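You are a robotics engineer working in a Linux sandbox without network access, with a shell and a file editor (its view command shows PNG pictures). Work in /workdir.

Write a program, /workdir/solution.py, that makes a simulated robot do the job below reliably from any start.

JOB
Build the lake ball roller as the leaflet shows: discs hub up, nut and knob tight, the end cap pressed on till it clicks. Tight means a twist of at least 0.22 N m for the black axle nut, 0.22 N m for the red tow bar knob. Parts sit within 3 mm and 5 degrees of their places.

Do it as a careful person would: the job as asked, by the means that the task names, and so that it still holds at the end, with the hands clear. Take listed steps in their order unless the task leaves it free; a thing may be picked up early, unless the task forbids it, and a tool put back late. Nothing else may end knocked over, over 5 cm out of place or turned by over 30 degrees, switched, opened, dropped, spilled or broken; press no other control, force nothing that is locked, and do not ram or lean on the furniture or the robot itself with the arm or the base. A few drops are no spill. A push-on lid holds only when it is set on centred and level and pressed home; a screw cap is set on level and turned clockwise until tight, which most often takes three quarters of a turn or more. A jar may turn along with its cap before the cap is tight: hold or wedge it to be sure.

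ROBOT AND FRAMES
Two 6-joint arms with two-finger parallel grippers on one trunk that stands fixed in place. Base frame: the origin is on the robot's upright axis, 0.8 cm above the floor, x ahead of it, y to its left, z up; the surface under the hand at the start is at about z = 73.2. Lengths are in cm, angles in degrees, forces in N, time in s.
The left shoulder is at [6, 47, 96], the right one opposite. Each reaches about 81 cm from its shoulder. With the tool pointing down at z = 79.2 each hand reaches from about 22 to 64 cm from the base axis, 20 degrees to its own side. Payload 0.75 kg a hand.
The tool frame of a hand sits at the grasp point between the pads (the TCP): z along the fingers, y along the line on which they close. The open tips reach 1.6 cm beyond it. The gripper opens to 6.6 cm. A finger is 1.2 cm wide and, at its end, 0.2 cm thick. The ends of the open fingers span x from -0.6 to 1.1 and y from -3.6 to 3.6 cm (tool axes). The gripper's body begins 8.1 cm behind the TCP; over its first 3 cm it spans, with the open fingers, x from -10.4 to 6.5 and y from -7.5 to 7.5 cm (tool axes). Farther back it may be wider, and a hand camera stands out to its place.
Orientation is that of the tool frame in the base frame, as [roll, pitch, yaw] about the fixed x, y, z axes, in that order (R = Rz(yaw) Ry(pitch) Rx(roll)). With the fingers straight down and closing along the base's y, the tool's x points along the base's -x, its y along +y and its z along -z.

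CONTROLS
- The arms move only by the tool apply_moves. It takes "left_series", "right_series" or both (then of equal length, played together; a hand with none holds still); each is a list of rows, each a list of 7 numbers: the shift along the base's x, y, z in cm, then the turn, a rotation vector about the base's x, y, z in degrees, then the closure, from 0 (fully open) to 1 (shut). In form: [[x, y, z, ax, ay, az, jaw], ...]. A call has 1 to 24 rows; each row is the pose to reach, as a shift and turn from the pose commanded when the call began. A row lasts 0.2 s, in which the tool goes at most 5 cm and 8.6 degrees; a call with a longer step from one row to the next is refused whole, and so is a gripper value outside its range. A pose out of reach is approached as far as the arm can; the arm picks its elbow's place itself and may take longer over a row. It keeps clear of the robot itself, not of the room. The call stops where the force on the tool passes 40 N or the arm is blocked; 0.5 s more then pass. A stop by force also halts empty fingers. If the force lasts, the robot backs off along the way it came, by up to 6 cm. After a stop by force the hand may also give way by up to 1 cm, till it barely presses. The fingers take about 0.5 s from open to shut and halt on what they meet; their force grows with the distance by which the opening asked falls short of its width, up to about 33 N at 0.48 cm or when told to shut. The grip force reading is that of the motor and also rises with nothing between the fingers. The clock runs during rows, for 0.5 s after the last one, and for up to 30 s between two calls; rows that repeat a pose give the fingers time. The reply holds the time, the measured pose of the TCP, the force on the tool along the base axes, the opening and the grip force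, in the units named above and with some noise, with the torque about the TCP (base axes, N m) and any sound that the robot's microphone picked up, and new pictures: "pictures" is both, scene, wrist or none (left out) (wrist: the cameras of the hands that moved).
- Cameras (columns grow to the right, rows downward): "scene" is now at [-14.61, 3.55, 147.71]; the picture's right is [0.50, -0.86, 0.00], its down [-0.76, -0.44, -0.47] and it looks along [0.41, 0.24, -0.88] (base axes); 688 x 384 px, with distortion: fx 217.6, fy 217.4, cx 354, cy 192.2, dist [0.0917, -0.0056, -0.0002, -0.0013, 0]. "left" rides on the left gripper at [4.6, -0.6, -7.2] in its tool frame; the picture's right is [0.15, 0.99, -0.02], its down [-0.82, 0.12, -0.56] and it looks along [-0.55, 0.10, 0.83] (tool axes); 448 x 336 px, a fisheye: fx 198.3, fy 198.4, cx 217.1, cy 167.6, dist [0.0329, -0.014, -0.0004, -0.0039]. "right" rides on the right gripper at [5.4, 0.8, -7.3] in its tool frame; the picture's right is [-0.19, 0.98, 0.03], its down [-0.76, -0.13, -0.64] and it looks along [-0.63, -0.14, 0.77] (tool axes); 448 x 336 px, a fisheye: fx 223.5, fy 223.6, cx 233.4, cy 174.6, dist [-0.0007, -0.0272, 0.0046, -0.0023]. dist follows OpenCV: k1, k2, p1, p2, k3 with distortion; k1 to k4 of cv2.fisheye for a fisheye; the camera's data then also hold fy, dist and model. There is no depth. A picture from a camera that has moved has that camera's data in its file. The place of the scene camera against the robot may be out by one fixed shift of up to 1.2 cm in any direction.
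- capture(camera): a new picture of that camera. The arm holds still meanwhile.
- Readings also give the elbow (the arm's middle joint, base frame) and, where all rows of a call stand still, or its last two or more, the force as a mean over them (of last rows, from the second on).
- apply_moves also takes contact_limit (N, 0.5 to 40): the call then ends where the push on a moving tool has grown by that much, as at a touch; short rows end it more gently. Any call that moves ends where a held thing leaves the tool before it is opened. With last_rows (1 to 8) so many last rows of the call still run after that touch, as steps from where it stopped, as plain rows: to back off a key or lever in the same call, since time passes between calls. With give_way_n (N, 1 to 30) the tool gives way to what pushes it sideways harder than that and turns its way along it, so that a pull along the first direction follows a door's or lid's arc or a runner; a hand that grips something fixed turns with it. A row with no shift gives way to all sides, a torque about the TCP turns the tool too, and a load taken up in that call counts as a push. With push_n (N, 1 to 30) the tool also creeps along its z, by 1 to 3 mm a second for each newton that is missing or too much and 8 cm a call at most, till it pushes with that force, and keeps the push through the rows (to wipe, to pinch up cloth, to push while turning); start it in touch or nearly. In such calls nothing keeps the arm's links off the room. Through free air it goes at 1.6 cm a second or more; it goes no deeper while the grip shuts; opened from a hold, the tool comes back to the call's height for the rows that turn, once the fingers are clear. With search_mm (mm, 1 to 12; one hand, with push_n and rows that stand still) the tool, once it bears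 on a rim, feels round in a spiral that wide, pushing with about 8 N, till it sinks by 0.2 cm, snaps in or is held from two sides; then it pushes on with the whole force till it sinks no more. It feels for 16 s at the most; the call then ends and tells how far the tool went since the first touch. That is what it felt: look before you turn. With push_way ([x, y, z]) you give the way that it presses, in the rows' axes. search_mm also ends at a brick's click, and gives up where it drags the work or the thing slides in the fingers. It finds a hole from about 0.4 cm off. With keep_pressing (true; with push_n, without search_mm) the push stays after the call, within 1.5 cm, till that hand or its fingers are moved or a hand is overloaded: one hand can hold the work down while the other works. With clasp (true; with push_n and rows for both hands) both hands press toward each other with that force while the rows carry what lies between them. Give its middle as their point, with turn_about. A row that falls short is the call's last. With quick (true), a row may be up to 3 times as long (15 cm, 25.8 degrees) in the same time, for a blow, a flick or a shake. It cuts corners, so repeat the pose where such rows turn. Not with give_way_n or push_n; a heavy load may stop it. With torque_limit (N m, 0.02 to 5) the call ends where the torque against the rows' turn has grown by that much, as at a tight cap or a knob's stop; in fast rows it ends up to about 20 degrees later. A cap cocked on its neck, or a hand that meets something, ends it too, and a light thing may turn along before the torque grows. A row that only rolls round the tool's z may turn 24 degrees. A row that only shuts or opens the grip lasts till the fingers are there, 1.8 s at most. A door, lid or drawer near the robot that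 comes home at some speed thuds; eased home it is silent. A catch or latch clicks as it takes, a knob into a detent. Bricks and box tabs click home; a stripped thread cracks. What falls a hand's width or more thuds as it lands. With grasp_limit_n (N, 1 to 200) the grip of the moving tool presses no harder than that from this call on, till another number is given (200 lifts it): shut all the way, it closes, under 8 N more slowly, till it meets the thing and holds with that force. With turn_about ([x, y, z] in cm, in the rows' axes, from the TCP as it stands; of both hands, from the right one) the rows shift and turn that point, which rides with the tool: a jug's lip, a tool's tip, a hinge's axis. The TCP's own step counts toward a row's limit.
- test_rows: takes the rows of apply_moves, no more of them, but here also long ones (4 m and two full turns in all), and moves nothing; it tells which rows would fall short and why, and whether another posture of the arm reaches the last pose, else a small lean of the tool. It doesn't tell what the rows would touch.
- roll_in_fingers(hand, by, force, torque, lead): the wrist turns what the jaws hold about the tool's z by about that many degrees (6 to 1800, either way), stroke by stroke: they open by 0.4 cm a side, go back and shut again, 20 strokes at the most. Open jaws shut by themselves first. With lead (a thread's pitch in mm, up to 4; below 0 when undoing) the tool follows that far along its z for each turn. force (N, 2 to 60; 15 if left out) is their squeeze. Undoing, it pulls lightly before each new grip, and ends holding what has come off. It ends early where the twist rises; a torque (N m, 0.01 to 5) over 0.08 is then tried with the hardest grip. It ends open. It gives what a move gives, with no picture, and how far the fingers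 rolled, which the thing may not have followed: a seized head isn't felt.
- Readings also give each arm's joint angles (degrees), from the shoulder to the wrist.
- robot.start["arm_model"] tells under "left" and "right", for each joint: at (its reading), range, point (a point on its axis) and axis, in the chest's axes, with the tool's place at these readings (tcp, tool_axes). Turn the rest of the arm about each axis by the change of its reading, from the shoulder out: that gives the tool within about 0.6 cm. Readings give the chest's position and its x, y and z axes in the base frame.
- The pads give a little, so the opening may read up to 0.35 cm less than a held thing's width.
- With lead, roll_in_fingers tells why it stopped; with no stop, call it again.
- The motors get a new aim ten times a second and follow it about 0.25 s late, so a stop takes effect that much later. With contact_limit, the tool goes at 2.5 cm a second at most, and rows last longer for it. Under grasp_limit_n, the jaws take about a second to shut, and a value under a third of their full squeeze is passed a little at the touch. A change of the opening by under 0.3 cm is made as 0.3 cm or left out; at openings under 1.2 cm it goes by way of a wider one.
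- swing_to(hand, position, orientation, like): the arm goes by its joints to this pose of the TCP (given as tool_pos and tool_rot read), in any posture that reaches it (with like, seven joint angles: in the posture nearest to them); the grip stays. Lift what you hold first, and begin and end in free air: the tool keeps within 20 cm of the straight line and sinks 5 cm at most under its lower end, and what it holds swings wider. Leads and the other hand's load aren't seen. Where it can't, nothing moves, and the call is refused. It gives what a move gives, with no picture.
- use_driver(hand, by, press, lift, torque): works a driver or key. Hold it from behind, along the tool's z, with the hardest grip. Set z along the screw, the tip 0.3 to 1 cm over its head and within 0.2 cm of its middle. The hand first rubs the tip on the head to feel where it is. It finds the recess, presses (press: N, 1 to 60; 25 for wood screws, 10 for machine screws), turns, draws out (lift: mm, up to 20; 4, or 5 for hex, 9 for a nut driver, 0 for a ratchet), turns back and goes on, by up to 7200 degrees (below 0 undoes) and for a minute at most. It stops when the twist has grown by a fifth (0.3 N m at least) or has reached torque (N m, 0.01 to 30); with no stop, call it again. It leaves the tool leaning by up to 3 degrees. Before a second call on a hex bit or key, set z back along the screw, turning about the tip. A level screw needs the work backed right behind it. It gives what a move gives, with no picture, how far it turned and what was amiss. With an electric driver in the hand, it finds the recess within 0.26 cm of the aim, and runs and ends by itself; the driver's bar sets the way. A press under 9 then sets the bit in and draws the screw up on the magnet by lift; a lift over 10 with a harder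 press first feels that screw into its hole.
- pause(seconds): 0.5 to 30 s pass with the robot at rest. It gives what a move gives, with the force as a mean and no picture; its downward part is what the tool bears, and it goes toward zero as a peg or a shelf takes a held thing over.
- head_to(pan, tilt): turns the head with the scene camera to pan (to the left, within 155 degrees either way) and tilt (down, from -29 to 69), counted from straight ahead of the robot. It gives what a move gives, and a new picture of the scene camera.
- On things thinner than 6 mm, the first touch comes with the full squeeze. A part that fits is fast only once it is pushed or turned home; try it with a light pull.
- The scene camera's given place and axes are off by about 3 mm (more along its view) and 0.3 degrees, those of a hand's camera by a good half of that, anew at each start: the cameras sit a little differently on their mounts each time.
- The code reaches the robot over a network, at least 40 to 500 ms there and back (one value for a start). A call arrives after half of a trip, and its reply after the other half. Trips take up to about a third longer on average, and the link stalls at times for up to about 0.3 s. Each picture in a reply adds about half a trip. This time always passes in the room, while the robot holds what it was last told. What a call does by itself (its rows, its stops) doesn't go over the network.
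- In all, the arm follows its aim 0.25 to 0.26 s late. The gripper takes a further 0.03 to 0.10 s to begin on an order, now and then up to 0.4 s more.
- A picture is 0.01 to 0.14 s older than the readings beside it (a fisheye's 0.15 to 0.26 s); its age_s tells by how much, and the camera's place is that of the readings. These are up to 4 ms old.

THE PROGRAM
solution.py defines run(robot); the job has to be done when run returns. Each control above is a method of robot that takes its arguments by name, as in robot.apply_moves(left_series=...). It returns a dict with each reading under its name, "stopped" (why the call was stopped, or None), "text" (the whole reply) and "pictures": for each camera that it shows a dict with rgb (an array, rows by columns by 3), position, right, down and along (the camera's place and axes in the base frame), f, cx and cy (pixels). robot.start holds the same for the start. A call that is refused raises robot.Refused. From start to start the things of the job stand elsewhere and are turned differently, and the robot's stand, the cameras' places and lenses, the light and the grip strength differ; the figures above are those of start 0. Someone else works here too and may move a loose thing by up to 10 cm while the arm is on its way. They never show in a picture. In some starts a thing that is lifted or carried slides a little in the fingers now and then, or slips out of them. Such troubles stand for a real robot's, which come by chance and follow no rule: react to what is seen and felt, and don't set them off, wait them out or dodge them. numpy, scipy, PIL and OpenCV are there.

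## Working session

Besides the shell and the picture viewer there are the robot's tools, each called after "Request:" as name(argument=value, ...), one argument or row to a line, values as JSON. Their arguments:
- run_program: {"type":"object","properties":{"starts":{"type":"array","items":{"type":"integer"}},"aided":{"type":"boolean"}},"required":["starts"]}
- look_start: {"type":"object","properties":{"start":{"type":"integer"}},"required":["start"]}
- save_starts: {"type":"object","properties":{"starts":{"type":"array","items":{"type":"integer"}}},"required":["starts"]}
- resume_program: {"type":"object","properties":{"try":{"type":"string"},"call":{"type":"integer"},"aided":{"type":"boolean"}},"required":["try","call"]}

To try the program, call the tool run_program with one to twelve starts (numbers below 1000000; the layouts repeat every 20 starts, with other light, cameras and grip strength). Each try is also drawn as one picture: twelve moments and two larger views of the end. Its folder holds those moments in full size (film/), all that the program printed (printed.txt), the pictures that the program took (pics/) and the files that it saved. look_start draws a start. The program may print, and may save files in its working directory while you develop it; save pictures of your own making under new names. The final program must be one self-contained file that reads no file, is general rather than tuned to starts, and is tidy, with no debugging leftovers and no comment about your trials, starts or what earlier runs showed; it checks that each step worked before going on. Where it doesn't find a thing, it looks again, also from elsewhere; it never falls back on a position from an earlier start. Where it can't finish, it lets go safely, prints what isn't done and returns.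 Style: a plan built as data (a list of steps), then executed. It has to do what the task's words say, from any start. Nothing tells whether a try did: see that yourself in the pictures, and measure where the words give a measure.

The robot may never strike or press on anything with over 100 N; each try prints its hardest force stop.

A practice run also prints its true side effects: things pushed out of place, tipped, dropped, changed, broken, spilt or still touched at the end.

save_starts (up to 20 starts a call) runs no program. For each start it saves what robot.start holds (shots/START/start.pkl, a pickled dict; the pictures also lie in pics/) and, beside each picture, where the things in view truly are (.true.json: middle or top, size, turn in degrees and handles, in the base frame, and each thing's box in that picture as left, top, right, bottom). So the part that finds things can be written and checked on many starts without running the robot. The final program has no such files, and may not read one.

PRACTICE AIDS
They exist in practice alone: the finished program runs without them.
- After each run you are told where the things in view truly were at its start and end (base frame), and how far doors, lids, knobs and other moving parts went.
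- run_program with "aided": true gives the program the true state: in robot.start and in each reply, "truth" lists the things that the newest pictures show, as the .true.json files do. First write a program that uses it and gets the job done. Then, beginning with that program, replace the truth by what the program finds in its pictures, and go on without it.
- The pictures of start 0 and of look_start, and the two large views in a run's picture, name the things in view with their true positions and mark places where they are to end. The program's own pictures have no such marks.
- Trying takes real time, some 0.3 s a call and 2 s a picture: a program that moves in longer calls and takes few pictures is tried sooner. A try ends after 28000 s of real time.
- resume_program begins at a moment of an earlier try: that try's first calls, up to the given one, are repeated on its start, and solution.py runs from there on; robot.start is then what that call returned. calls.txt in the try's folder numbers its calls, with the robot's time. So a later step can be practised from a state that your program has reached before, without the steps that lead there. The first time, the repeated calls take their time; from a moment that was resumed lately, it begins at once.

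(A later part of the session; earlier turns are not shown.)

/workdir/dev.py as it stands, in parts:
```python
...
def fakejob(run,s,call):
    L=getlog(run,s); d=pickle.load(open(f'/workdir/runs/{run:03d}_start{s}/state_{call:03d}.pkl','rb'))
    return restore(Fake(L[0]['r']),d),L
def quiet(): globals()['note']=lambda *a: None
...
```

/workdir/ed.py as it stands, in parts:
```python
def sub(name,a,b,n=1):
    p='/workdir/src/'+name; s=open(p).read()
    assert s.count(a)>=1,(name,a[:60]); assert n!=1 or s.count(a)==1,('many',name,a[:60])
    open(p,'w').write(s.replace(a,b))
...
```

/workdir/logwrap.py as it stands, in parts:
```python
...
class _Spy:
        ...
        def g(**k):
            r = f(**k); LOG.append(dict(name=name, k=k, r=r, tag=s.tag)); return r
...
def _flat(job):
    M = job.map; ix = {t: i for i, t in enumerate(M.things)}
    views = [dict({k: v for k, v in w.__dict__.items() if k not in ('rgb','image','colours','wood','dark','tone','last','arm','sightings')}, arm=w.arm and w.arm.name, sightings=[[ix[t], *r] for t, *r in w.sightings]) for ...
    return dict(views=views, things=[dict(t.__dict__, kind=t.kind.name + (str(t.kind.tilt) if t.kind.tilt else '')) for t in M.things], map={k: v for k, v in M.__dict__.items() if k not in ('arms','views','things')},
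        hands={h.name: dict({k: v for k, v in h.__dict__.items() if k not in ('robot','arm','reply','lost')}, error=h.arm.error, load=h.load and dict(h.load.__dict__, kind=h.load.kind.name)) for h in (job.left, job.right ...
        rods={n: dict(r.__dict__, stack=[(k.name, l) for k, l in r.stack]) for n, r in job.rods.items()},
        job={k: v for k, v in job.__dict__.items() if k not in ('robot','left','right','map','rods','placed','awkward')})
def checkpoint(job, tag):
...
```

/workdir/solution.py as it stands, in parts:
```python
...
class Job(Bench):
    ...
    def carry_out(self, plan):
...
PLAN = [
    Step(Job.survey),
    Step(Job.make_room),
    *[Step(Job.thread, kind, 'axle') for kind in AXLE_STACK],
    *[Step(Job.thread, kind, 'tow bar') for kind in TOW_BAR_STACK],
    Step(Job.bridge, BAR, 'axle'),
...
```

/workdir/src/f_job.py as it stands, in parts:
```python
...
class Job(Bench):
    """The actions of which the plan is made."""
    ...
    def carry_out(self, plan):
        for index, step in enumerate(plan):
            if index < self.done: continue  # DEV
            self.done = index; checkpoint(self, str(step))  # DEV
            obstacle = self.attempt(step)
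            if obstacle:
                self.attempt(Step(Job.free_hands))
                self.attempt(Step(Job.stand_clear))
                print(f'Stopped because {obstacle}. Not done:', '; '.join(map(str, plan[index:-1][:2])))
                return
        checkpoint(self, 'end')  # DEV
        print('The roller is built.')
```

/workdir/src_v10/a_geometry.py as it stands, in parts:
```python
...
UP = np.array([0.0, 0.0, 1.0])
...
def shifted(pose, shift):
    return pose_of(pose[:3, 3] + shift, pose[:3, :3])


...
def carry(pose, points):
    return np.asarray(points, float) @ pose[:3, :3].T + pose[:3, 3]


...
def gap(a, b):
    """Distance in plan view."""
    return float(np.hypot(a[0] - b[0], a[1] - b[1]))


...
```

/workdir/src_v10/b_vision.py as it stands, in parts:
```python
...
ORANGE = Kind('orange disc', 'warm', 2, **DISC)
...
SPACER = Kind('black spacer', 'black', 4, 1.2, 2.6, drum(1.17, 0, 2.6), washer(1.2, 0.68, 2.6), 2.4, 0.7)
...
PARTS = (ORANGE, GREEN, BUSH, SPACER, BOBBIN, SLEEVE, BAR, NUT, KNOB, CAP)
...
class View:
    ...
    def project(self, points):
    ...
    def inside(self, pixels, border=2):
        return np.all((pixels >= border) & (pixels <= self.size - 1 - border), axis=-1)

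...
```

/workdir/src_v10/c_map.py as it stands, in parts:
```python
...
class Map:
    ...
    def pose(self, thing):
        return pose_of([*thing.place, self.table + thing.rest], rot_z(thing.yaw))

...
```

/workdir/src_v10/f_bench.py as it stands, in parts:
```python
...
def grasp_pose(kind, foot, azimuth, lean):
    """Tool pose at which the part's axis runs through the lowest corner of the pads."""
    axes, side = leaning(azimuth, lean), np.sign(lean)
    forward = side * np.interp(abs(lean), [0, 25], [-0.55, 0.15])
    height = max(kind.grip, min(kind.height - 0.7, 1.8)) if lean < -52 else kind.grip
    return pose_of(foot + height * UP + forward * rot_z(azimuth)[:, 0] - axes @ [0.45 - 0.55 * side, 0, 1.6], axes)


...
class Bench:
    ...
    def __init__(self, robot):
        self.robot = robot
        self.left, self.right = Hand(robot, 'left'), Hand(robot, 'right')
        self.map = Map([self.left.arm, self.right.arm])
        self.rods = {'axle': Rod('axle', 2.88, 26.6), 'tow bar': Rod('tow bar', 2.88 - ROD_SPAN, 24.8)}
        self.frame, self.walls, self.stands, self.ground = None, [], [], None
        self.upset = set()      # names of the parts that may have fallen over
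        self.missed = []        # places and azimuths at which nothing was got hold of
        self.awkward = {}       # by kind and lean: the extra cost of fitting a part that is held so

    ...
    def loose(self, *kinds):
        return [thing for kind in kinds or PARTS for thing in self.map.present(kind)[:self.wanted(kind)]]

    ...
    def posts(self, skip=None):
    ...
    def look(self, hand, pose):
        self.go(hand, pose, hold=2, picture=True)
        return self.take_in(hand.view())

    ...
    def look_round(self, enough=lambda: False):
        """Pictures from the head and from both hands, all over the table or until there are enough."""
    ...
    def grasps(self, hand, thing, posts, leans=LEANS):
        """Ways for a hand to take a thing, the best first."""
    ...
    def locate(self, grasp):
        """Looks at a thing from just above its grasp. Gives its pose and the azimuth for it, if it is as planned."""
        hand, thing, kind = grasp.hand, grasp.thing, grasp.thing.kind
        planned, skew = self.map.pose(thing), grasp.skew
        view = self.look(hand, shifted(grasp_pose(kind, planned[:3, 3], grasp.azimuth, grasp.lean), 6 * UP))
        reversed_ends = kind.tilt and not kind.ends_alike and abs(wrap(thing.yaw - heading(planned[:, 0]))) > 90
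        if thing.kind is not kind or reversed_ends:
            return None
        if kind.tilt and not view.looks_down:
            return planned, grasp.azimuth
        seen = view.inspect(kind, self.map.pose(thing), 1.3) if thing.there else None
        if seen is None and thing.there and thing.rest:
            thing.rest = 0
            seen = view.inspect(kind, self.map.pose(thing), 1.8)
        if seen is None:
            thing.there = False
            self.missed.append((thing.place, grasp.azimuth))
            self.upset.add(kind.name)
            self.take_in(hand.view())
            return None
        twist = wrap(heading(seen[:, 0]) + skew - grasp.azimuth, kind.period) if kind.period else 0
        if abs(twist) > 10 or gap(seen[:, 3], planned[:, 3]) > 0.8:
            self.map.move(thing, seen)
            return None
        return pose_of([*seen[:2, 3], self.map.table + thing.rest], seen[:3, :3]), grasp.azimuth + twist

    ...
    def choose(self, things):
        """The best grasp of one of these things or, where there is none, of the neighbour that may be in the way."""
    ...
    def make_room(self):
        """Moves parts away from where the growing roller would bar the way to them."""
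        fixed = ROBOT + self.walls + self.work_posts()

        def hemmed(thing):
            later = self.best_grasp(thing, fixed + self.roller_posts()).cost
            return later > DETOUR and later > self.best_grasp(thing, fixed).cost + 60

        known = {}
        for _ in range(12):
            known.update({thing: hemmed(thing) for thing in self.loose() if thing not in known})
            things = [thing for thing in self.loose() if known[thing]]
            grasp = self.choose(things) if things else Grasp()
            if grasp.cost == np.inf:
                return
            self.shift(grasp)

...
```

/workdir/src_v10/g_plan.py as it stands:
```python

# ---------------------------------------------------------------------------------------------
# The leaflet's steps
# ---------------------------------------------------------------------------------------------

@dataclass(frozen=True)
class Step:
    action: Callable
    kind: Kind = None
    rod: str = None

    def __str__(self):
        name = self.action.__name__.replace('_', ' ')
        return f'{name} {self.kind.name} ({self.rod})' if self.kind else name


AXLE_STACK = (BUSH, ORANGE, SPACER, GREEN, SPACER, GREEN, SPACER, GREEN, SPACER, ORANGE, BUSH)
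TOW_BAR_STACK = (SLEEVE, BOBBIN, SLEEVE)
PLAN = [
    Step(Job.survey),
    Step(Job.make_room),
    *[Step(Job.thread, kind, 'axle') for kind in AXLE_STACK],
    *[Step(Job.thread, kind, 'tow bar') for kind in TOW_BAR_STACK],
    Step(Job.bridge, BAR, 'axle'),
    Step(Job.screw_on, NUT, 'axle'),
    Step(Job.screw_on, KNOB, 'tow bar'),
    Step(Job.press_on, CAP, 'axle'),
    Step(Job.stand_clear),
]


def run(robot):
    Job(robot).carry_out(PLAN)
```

View /workdir/runs/052_start179/film.png

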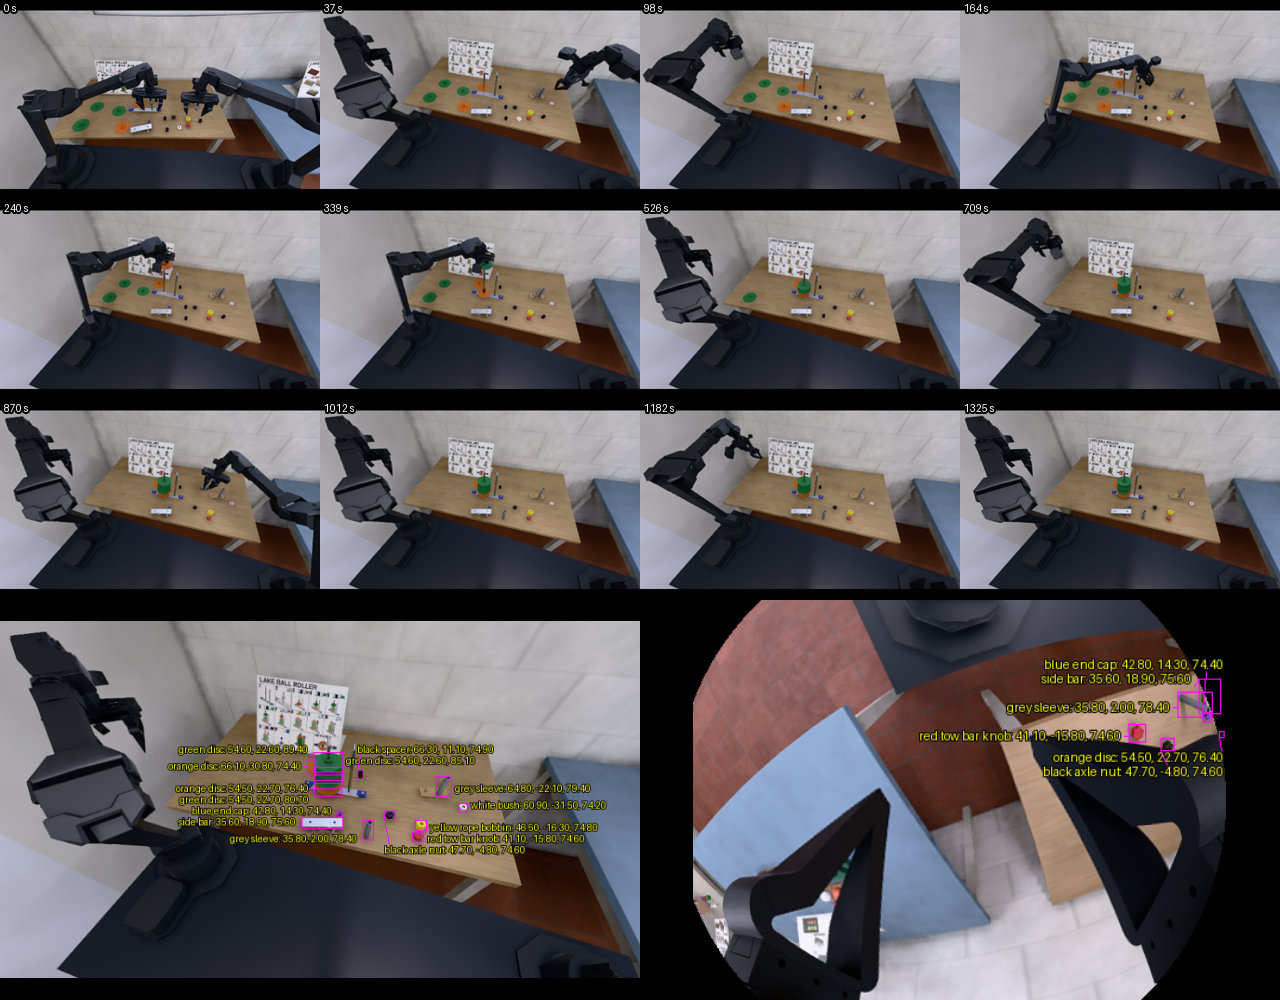

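```bash
cd /workdir; cat src/d_plan.py | sed -n 1,85p; grep -h "pick left black spacer \[6[56]" runs/*_start{19,59,119,139,159,1019}/notes.txt 2>/dev/null
```

```text
# ---------------------------------------------------------------------------------------------
# Keeping clear: the hand and arm as points, the room as upright blocks
# ---------------------------------------------------------------------------------------------

def lattice(xs, ys, zs, step=1.6):
    axes = [np.linspace(a, b, 1 + int(np.ceil((b - a) / step))) for a, b in (xs, ys, zs)]
    points = np.stack(np.meshgrid(*axes), -1).reshape(-1, 3)
    return points[np.any((points == points.min(0)) | (points == points.max(0)), axis=1)]


EFFORT = np.array([0.9, 0.9, 0.65, 0.35, 0.4, 0.25])     # cm that a degree of each joint moves the hand
FINGER_TIP = np.array([-0.1, 0, 1.6])
HAND_BODY = np.vstack([lattice((-3.3, 3.6), (-7.7, 7.7), (-10.2, -7.7)),       # rail
                       lattice((-11.5, -3.3), (-2.6, 2.6), (-14, -9.6)),       # bracket
                       lattice((3.6, 7.2), (-2.8, 2.8), (-10.5, -7.2))])       # camera


def hand_points(width):
    """The hand's surface in its tool frame, fingers first."""
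    sections = [(z, *(np.interp(-z, [-1.6, 4.8, 7.7], v) for v in ([-0.1, -2.7, -3.3], [1, 3.2, 3.6], [0.2, 2.8, 3.2])))
                for z in (1.6, 0.6, -0.5, -1.8, -3.2, -4.8, -6.3)]
    fingers = [(x, side * (width / 2 + y), z) for z, back, front, thick in sections for side in (-1, 1)
               for x in (back, (back + front) / 2, front) for y in (0, thick)]
    return np.vstack([fingers, HAND_BODY])


def post(place, radius, top, yaw=0.0, length=0.0, width=0.0):
    """An upright block with rounded corners."""
    return [place[0], place[1], np.cos(yaw * DEG), np.sin(yaw * DEG), length / 2, width / 2, radius, top]


def distances(points, posts):
    """Distance of each point from each block."""
    x, y, cos, sin, length, width, radius, top = np.asarray(posts).T
    dx, dy = points[:, :1] - x, points[:, 1:2] - y
    along, across = abs(dx * cos + dy * sin) - length, abs(dy * cos - dx * sin) - width
    flat = np.where((along > 0) & (across > 0), np.hypot(along, across), np.maximum(along, across)) - radius
    above = points[:, 2:] - top
    return np.where((flat > 0) & (above > 0), np.hypot(flat, above), np.maximum(flat, above))


class Space:
    """The room as one arm finds it, with its fingers at some width and perhaps a load in them."""

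    LINKS = np.r_[[4.5] * 8, 3.8, [2.6] * 4, 3.5, 4.3, 4.3, [3.7] * 6]      # radii from the upper arm to the hand

    def __init__(self, arm, posts, table, width, load=()):
        self.arm, self.posts, self.table = arm, np.array(posts), table
        self.points = np.vstack([hand_points(width), np.reshape(load, (-1, 3))])
        self.may_touch = np.r_[:24, len(self.points) - len(load):len(self.points)]

    def rooms(self, q, reaching=False):
        """Room left to the table and to each block. When reaching, the fingertips may be at the table."""
        tool = self.arm.true_pose(q)
        elbow, wrist = self.arm.chain(q + self.arm.error[:6])[:2]
        links = np.vstack([np.linspace((self.arm.shoulder + elbow) / 2, elbow, 6), np.linspace(elbow, wrist, 12),
                           carry(tool, np.outer([-19, -17, -15, -13], UP))])
        points = carry(tool, self.points)
        heights = points[:, 2] - self.table
        if reaching:
            heights = np.delete(heights, self.may_touch) * 3
        of_hand, of_arm = distances(points, self.posts), distances(links, self.posts) - self.LINKS[:, None]
        return np.r_[heights.min(), np.minimum(of_hand.min(0), of_arm.min(0))]

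    def clearance(self, q, reaching=False):
        return self.rooms(q, reaching).min()

    def passable(self, a, b, least):
        share, length = 0.0, effort(a, b) + 1e-6
        while share < 1:
            q = a + (b - a) * share
            rooms = self.rooms(q)
            if np.any(rooms < least(q)):
                return False
            share += max(0.7 * rooms.min(), 0.6) / length
        return True

    def escape(self, q):
        """Postures that lead from that of q toward more room."""
        def tightness(posture):
            return np.exp(-self.rooms(posture)).sum()

        steps = np.vstack([np.eye(6), -np.eye(6)]) / EFFORT
        for _ in range(16):
34 pick left black spacer [66.26 11.14] [356.07 114.   -58.     0.83   0.  ]
37 pick left black spacer [66.32 11.17] [372.46 114.   -58.     0.77   0.     0.     0.  ]
34 pick left black spacer [66.3  11.24] [399.18 116.   -58.     0.68   0.     0.     0.  ]
34 pick left black spacer [66.26 11.38] [344.38 114.   -58.     0.9    0.     0.     0.  ]
```

```bash
cd /workdir && cat build.sh; cat > part.sh <<'E'
# dev build that carries out only the first $1 steps
cat src/[a-g]_*.py | sed "s/carry_out(PLAN)/carry_out(PLAN[:$1])/" > solution.py; cat logwrap.py >> solution.py
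E
sh part.sh 2; grep -n "PLAN\[" solution.py
```

```text
cat /workdir/src/[a-g]_*.py /workdir/logwrap.py > /workdir/solution.py
2073:    Job(robot).carry_out(PLAN[:2])
```

Request:
run_program(
  starts=[179],
  aided=true,
)

```text
start 179: the program ran to its end; ended at 181 s after 47 calls; force stops 0; side effects: none; picture: runs/053_start179/film.png
truly, at the start (base frame, cm): white bush middle [60.9, -31.5, 74.2], turned 51.0 degrees; orange disc middle [37.0, 33.6, 74.4], turned -156.0 degrees; black spacer middle [45.7, -25.5, 74.9], turned 132.0 degrees; green disc middle [56.2, 61.3, 74.4], turned -62.0 degrees; black spacer middle [35.9, 0.0, 74.9], turned -146.0 degrees; green disc middle [52.5, 41.4, 74.4], turned 16.0 degrees; black spacer middle [66.3, 11.1, 74.9], turned -179.0 degrees; green disc middle [37.1, 64.7, 74.4], turned 7.0 degrees; black spacer middle [46.0, 2.1, 74.9], turned -158.0 degrees; orange disc middle [62.6, 26.1, 74.4], turned -146.0 degrees; white bush middle [38.6, -9.1, 74.2], turned 109.0 degrees; grey sleeve middle [63.4, -19.2, 79.4], turned -153.0 degrees; yellow rope bobbin middle [46.5, -16.3, 74.8], turned -138.0 degrees; grey sleeve middle [64.8, -22.1, 79.4], turned 119.0 degrees; side bar middle [35.6, 18.9, 75.6], turned 107.0 degrees; black axle nut middle [47.7, -4.8, 74.6], turned -102.0 degrees
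truly, at the end (base frame, cm): white bush middle [60.9, -31.5, 74.2], turned 51.0 degrees; orange disc middle [37.0, 33.6, 74.4], turned -156.0 degrees; black spacer middle [45.7, -25.5, 74.9], turned 132.0 degrees; green disc middle [56.2, 61.3, 74.4], turned -62.0 degrees; black spacer middle [35.9, 0.0, 74.9], turned -146.0 degrees; green disc middle [52.5, 41.4, 74.4], turned 16.0 degrees; black spacer middle [62.9, 36.2, 74.9], turned 166.0 degrees; green disc middle [37.1, 64.7, 74.4], turned 7.0 degrees; black spacer middle [46.0, 2.1, 74.9], turned -158.0 degrees; orange disc middle [39.0, 48.3, 74.4], turned 127.0 degrees; white bush middle [38.6, -9.1, 74.2], turned 109.0 degrees; grey sleeve middle [63.4, -19.2, 79.4], turned -153.0 degrees; yellow rope bobbin middle [46.5, -16.3, 74.8], turned -138.0 degrees; grey sleeve middle [64.8, -22.1, 79.4], turned 119.0 degrees; side bar middle [35.6, 18.9, 75.6], turned 107.0 degrees; black axle nut middle [47.7, -4.8, 74.6], turned -102.0 degrees
The roller is built.
```

```bash
cd /workdir && cp final_v10.py solution.py; cut -c1-140 runs/053_start179/notes.txt | grep -vE "settle|down"; ls runs/053_start179 runs/*_start{59,119,139,159,1019} 2>/dev/null | grep -E "start|state_0[0-3]" | tr '\n' ' '
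```

```text
0 ===== survey
24 ===== make room
24 pick left orange disc [62.5  26.17] [ 28.19 282.    35.     2.4    0.     0.     0.  ]
27 inspect orange disc [62.47 26.19 73.71] 0.97
29 grip 2.85
29 inspect orange disc [62.52 26.14 73.76] 0.80
32 regard [0.02 0.02 0.06] 0.89 0.00
35 put [39.   48.5  73.75] [39.13 48.5  73.81] [ 29.88 194.57   3.17]
37 pick left black spacer [66.23 11.19] [367.22 114.   -58.     0.79   0.     0.     0.  ]
39 inspect black spacer [66.34 11.27 73.64] 0.95
41 grip 2.14
45 put [63.   36.5  73.75] [63.03 36.38 73.82] [39.31 99.54  2.58]
47 ===== end
runs/022_start59: state_002.pkl state_023.pkl state_036.pkl runs/023_start59: state_002.pkl state_023.pkl runs/033_start119: state_000.pkl state_023.pkl runs/039_start139: state_000.pkl state_024.pkl runs/048_start1019: state_000.pkl state_023.pkl runs/050_start159: state_000.pkl state_023.pkl runs/053_start179: state_000.pkl state_024.pkl 
```

```bash
cd /workdir && ls runs/052_start179/pics | grep png | head -32 | tr '\n' ' '; sed -n 22,42p runs/052_start179/calls.txt | tr '\n' ';'; python3 - <<'E'
import glob,cv2,numpy as np
fs=sorted(glob.glob('/workdir/runs/052_start179/pics/*.png'))[14:23]
ims=[]
for f in fs:
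    im=cv2.resize(cv2.imread(f),(448,336)); cv2.putText(im,f.split('/')[-1],(4,16),0,.55,(0,255,255),2); ims.append(im)
cv2.imwrite('/workdir/view/f179.png',np.vstack([np.hstack(ims[i:i+3]) for i in (0,3,6)]))
E
```

```text
000_left.png 000_right.png 000_scene.png 009_scene.png 010_right.png 012_right.png 016_right.png 017_right.png 022_left.png 024_left.png 026_left.png 028_left.png 030_left.png 035_left.png 036_left.png 038_left.png 042_left.png 047_left.png 050_left.png 054_left.png 057_left.png 062_left.png 067_left.png 077_left.png 078_left.png 079_left.png 082_left.png 086_left.png 089_left.png 092_left.png 099_left.png 100_left.png 22 98.7 s apply_moves;23 103.6 s apply_moves;24 108.3 s apply_moves;25 122.1 s apply_moves;26 127.5 s apply_moves;27 130.7 s apply_moves;28 138.4 s apply_moves;29 143.8 s apply_moves;30 145.1 s apply_moves;31 153.0 s apply_moves;32 158.2 s apply_moves;33 163.9 s apply_moves;34 169.3 s apply_moves;35 171.0 s apply_moves;36 173.9 s apply_moves;37 175.4 s apply_moves;38 177.7 s apply_moves;39 182.9 s apply_moves;40 188.4 s apply_moves;41 189.8 s apply_moves;42 191.6 s apply_moves;
```

View /workdir/view/f179.png

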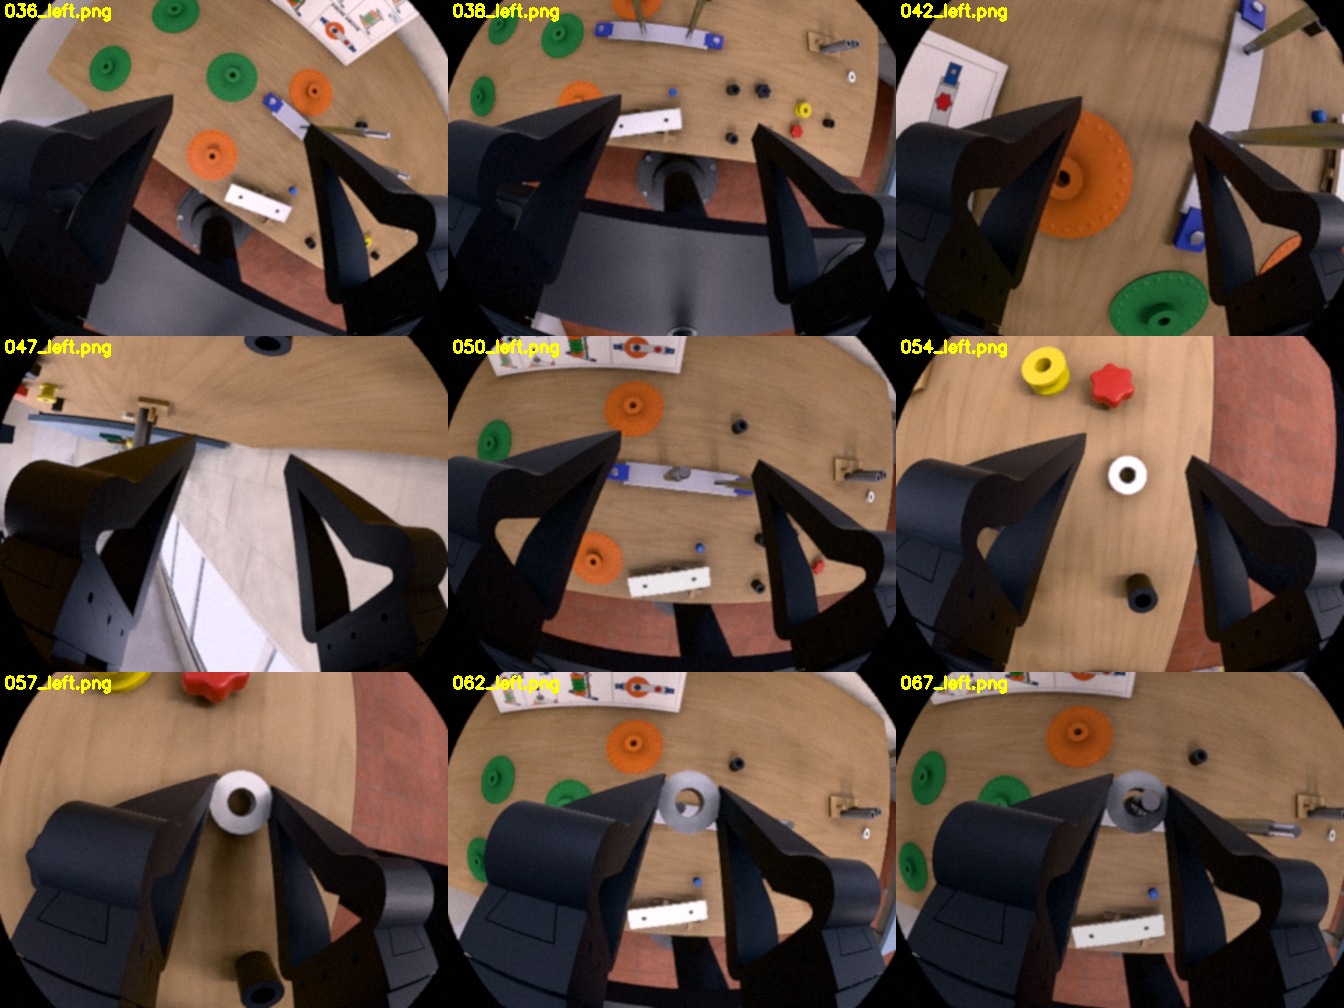

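```bash
cd /workdir && cat > tmp_b.py <<'E'
from ed import sub
sub('f_bench.py','''        planned, skew = self.map.pose(thing), grasp.skew
        view = self.look(hand, shifted(grasp_pose(kind, planned[:3, 3], grasp.azimuth, grasp.lean), 6 * UP))
''','''        planned, skew, rise = self.map.pose(thing), grasp.skew, np.interp(grasp.lean, [-58, -40], [4.5, 6])
        view = self.look(hand, shifted(grasp_pose(kind, planned[:3, 3], grasp.azimuth, grasp.lean), rise * UP))
''')
sub('f_bench.py','''        if seen is None:
            thing.there = False
            self.missed''','''        if seen is None and not view.inside(view.project(carry(planned, kind.face[0]))).all():
            return planned, grasp.azimuth
        if seen is None:
            thing.there = False
            self.missed''')
sub('f_bench.py','''        known = {}
        for _ in range(12):
''','''        def complete():
            return len(self.loose()) == sum(map(self.wanted, PARTS))

        known = {}
        for _ in range(12):
            if not complete():
                self.look_round(complete)
''')
E
python3 tmp_b.py; cat > tmp_a.py <<'E'
from dev import *
quiet()
for run,s,c in ((33,119,23),(39,139,24),(48,1019,23),(50,159,23),(53,179,24)):
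    job,L=fakejob(run,s,c); del L
    t=min(job.loose(SPACER),key=lambda t:gap(t.place,(66,11)))
    o=min(job.loose(ORANGE),key=lambda t:gap(t.place,(62,26)))
    out=[]
    for p in ((62.5,26.2),(66.1,30.8),(68,22),(40,48)):
        o.place=np.array(p); g=job.choose([t]); out.append((g.thing and g.thing.kind.name[:6],round(g.cost) if g.cost<1e9 else 'inf',g.lean,round(float(g.room),2)))
    m=[v for v in job.map.views if v.arm is job.left.arm][0]; v=copy(m); rows=[]
    for rise in (6,4.5):
        v.pose=shifted(grasp_pose(SPACER,job.map.pose(t)[:3,3],114,-58),rise*UP)@m.mount; rows.append(round(v.project(carry(job.map.pose(t),SPACER.face[0]))[:,1].min()))
    print(s,out,rows,len([g for g in job.grasps(job.left,t,job.posts(t)) if g.cost<1e9]))
E
OMP_NUM_THREADS=1 python3 tmp_a.py
```

```text
119 [('black ', 366, -58, 0.81), ('black ', 355, -58, 0.86), ('black ', 366, -58, 0.81), ('black ', 355, -58, 0.86)] [16, 42] 3
139 [('black ', 445, -58, 0.59), ('black ', 445, -58, 0.59), ('black ', 445, -58, 0.59), ('black ', 445, -58, 0.59)] [3, 30] 2
1019 [('black ', 363, -58, 0.81), ('black ', 333, -58, 1.04), ('black ', 363, -58, 0.81), ('black ', 333, -58, 1.04)] [9, 34] 4
159 [('black ', 370, -58, 0.8), ('black ', 370, -58, 0.8), ('black ', 370, -58, 0.8), ('black ', 370, -58, 0.8)] [7, 31] 3
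179 [('black ', 369, -58, 0.79), ('black ', 369, -58, 0.79), ('black ', 369, -58, 0.79), ('black ', 369, -58, 0.79)] [-2, 24] 3
```

```bash
cd /workdir && cat > tmp_b.py <<'E'
from ed import sub
sub('f_bench.py','''        known = {}
        for _ in range(12):
            if not complete():
                self.look_round(complete)
            known.update({thing: hemmed(thing) for thing in self.loose() if thing not in known})
            things = [thing for thing in self.loose() if known[thing]]
''','''        for _ in range(12):
            if not complete():
                self.look_round(complete)
            self.hemmed.update({thing: hemmed(thing) for thing in self.loose() if thing not in self.hemmed})
            things = [thing for thing in self.loose() if self.hemmed[thing]]
''')
sub('f_bench.py','''        self.awkward = {} ''','''        self.hemmed = {}        # by thing: whether the finished roller would bar the way to it
        self.awkward = {} ''')
sub('g_plan.py','''    Step(Job.make_room),
    *[Step(Job.thread, kind, 'axle') for kind in AXLE_STACK],
''','''    *[step for kind in AXLE_STACK for step in (Step(Job.make_room), Step(Job.thread, kind, 'axle'))],
''')
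sub('f_job.py','''                print(f'Stopped because {obstacle}. Not done:', '; '.join(map(str, plan[index:-1][:2])))
''','''                undone = '; '.join(str(each) for each in plan[index:] if each.kind)
                print(f'Stopped because {obstacle}. Not done: {undone or step}')
''')
E
python3 tmp_b.py; sed -i "s/'placed','awkward')/'placed','awkward','hemmed')/" logwrap.py; sh build.sh; python3 lint.py; awk '/def make_room/,/def fetch/' src/f_bench.py; cp -r src src_v11
```

```text
never used {'__lt__', '__getattr__', '__str__', 'restore', 'tr', '_'}
undefined {'trouble'}
adjust long 47
follow unused {'learnt'}
    def make_room(self):
        """Moves parts away from where the growing roller would bar the way to them."""
        fixed = ROBOT + self.walls + self.work_posts()

        def hemmed(thing):
            later = self.best_grasp(thing, fixed + self.roller_posts()).cost
            return later > DETOUR and later > self.best_grasp(thing, fixed).cost + 60

        def complete():
            return len(self.loose()) == sum(map(self.wanted, PARTS))

        for _ in range(12):
            if not complete():
                self.look_round(complete)
            self.hemmed.update({thing: hemmed(thing) for thing in self.loose() if thing not in self.hemmed})
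            things = [thing for thing in self.loose() if self.hemmed[thing]]
            grasp = self.choose(things) if things else Grasp()
            if grasp.cost == np.inf:
                return
            self.shift(grasp)

    def fetch(self, kind):
```

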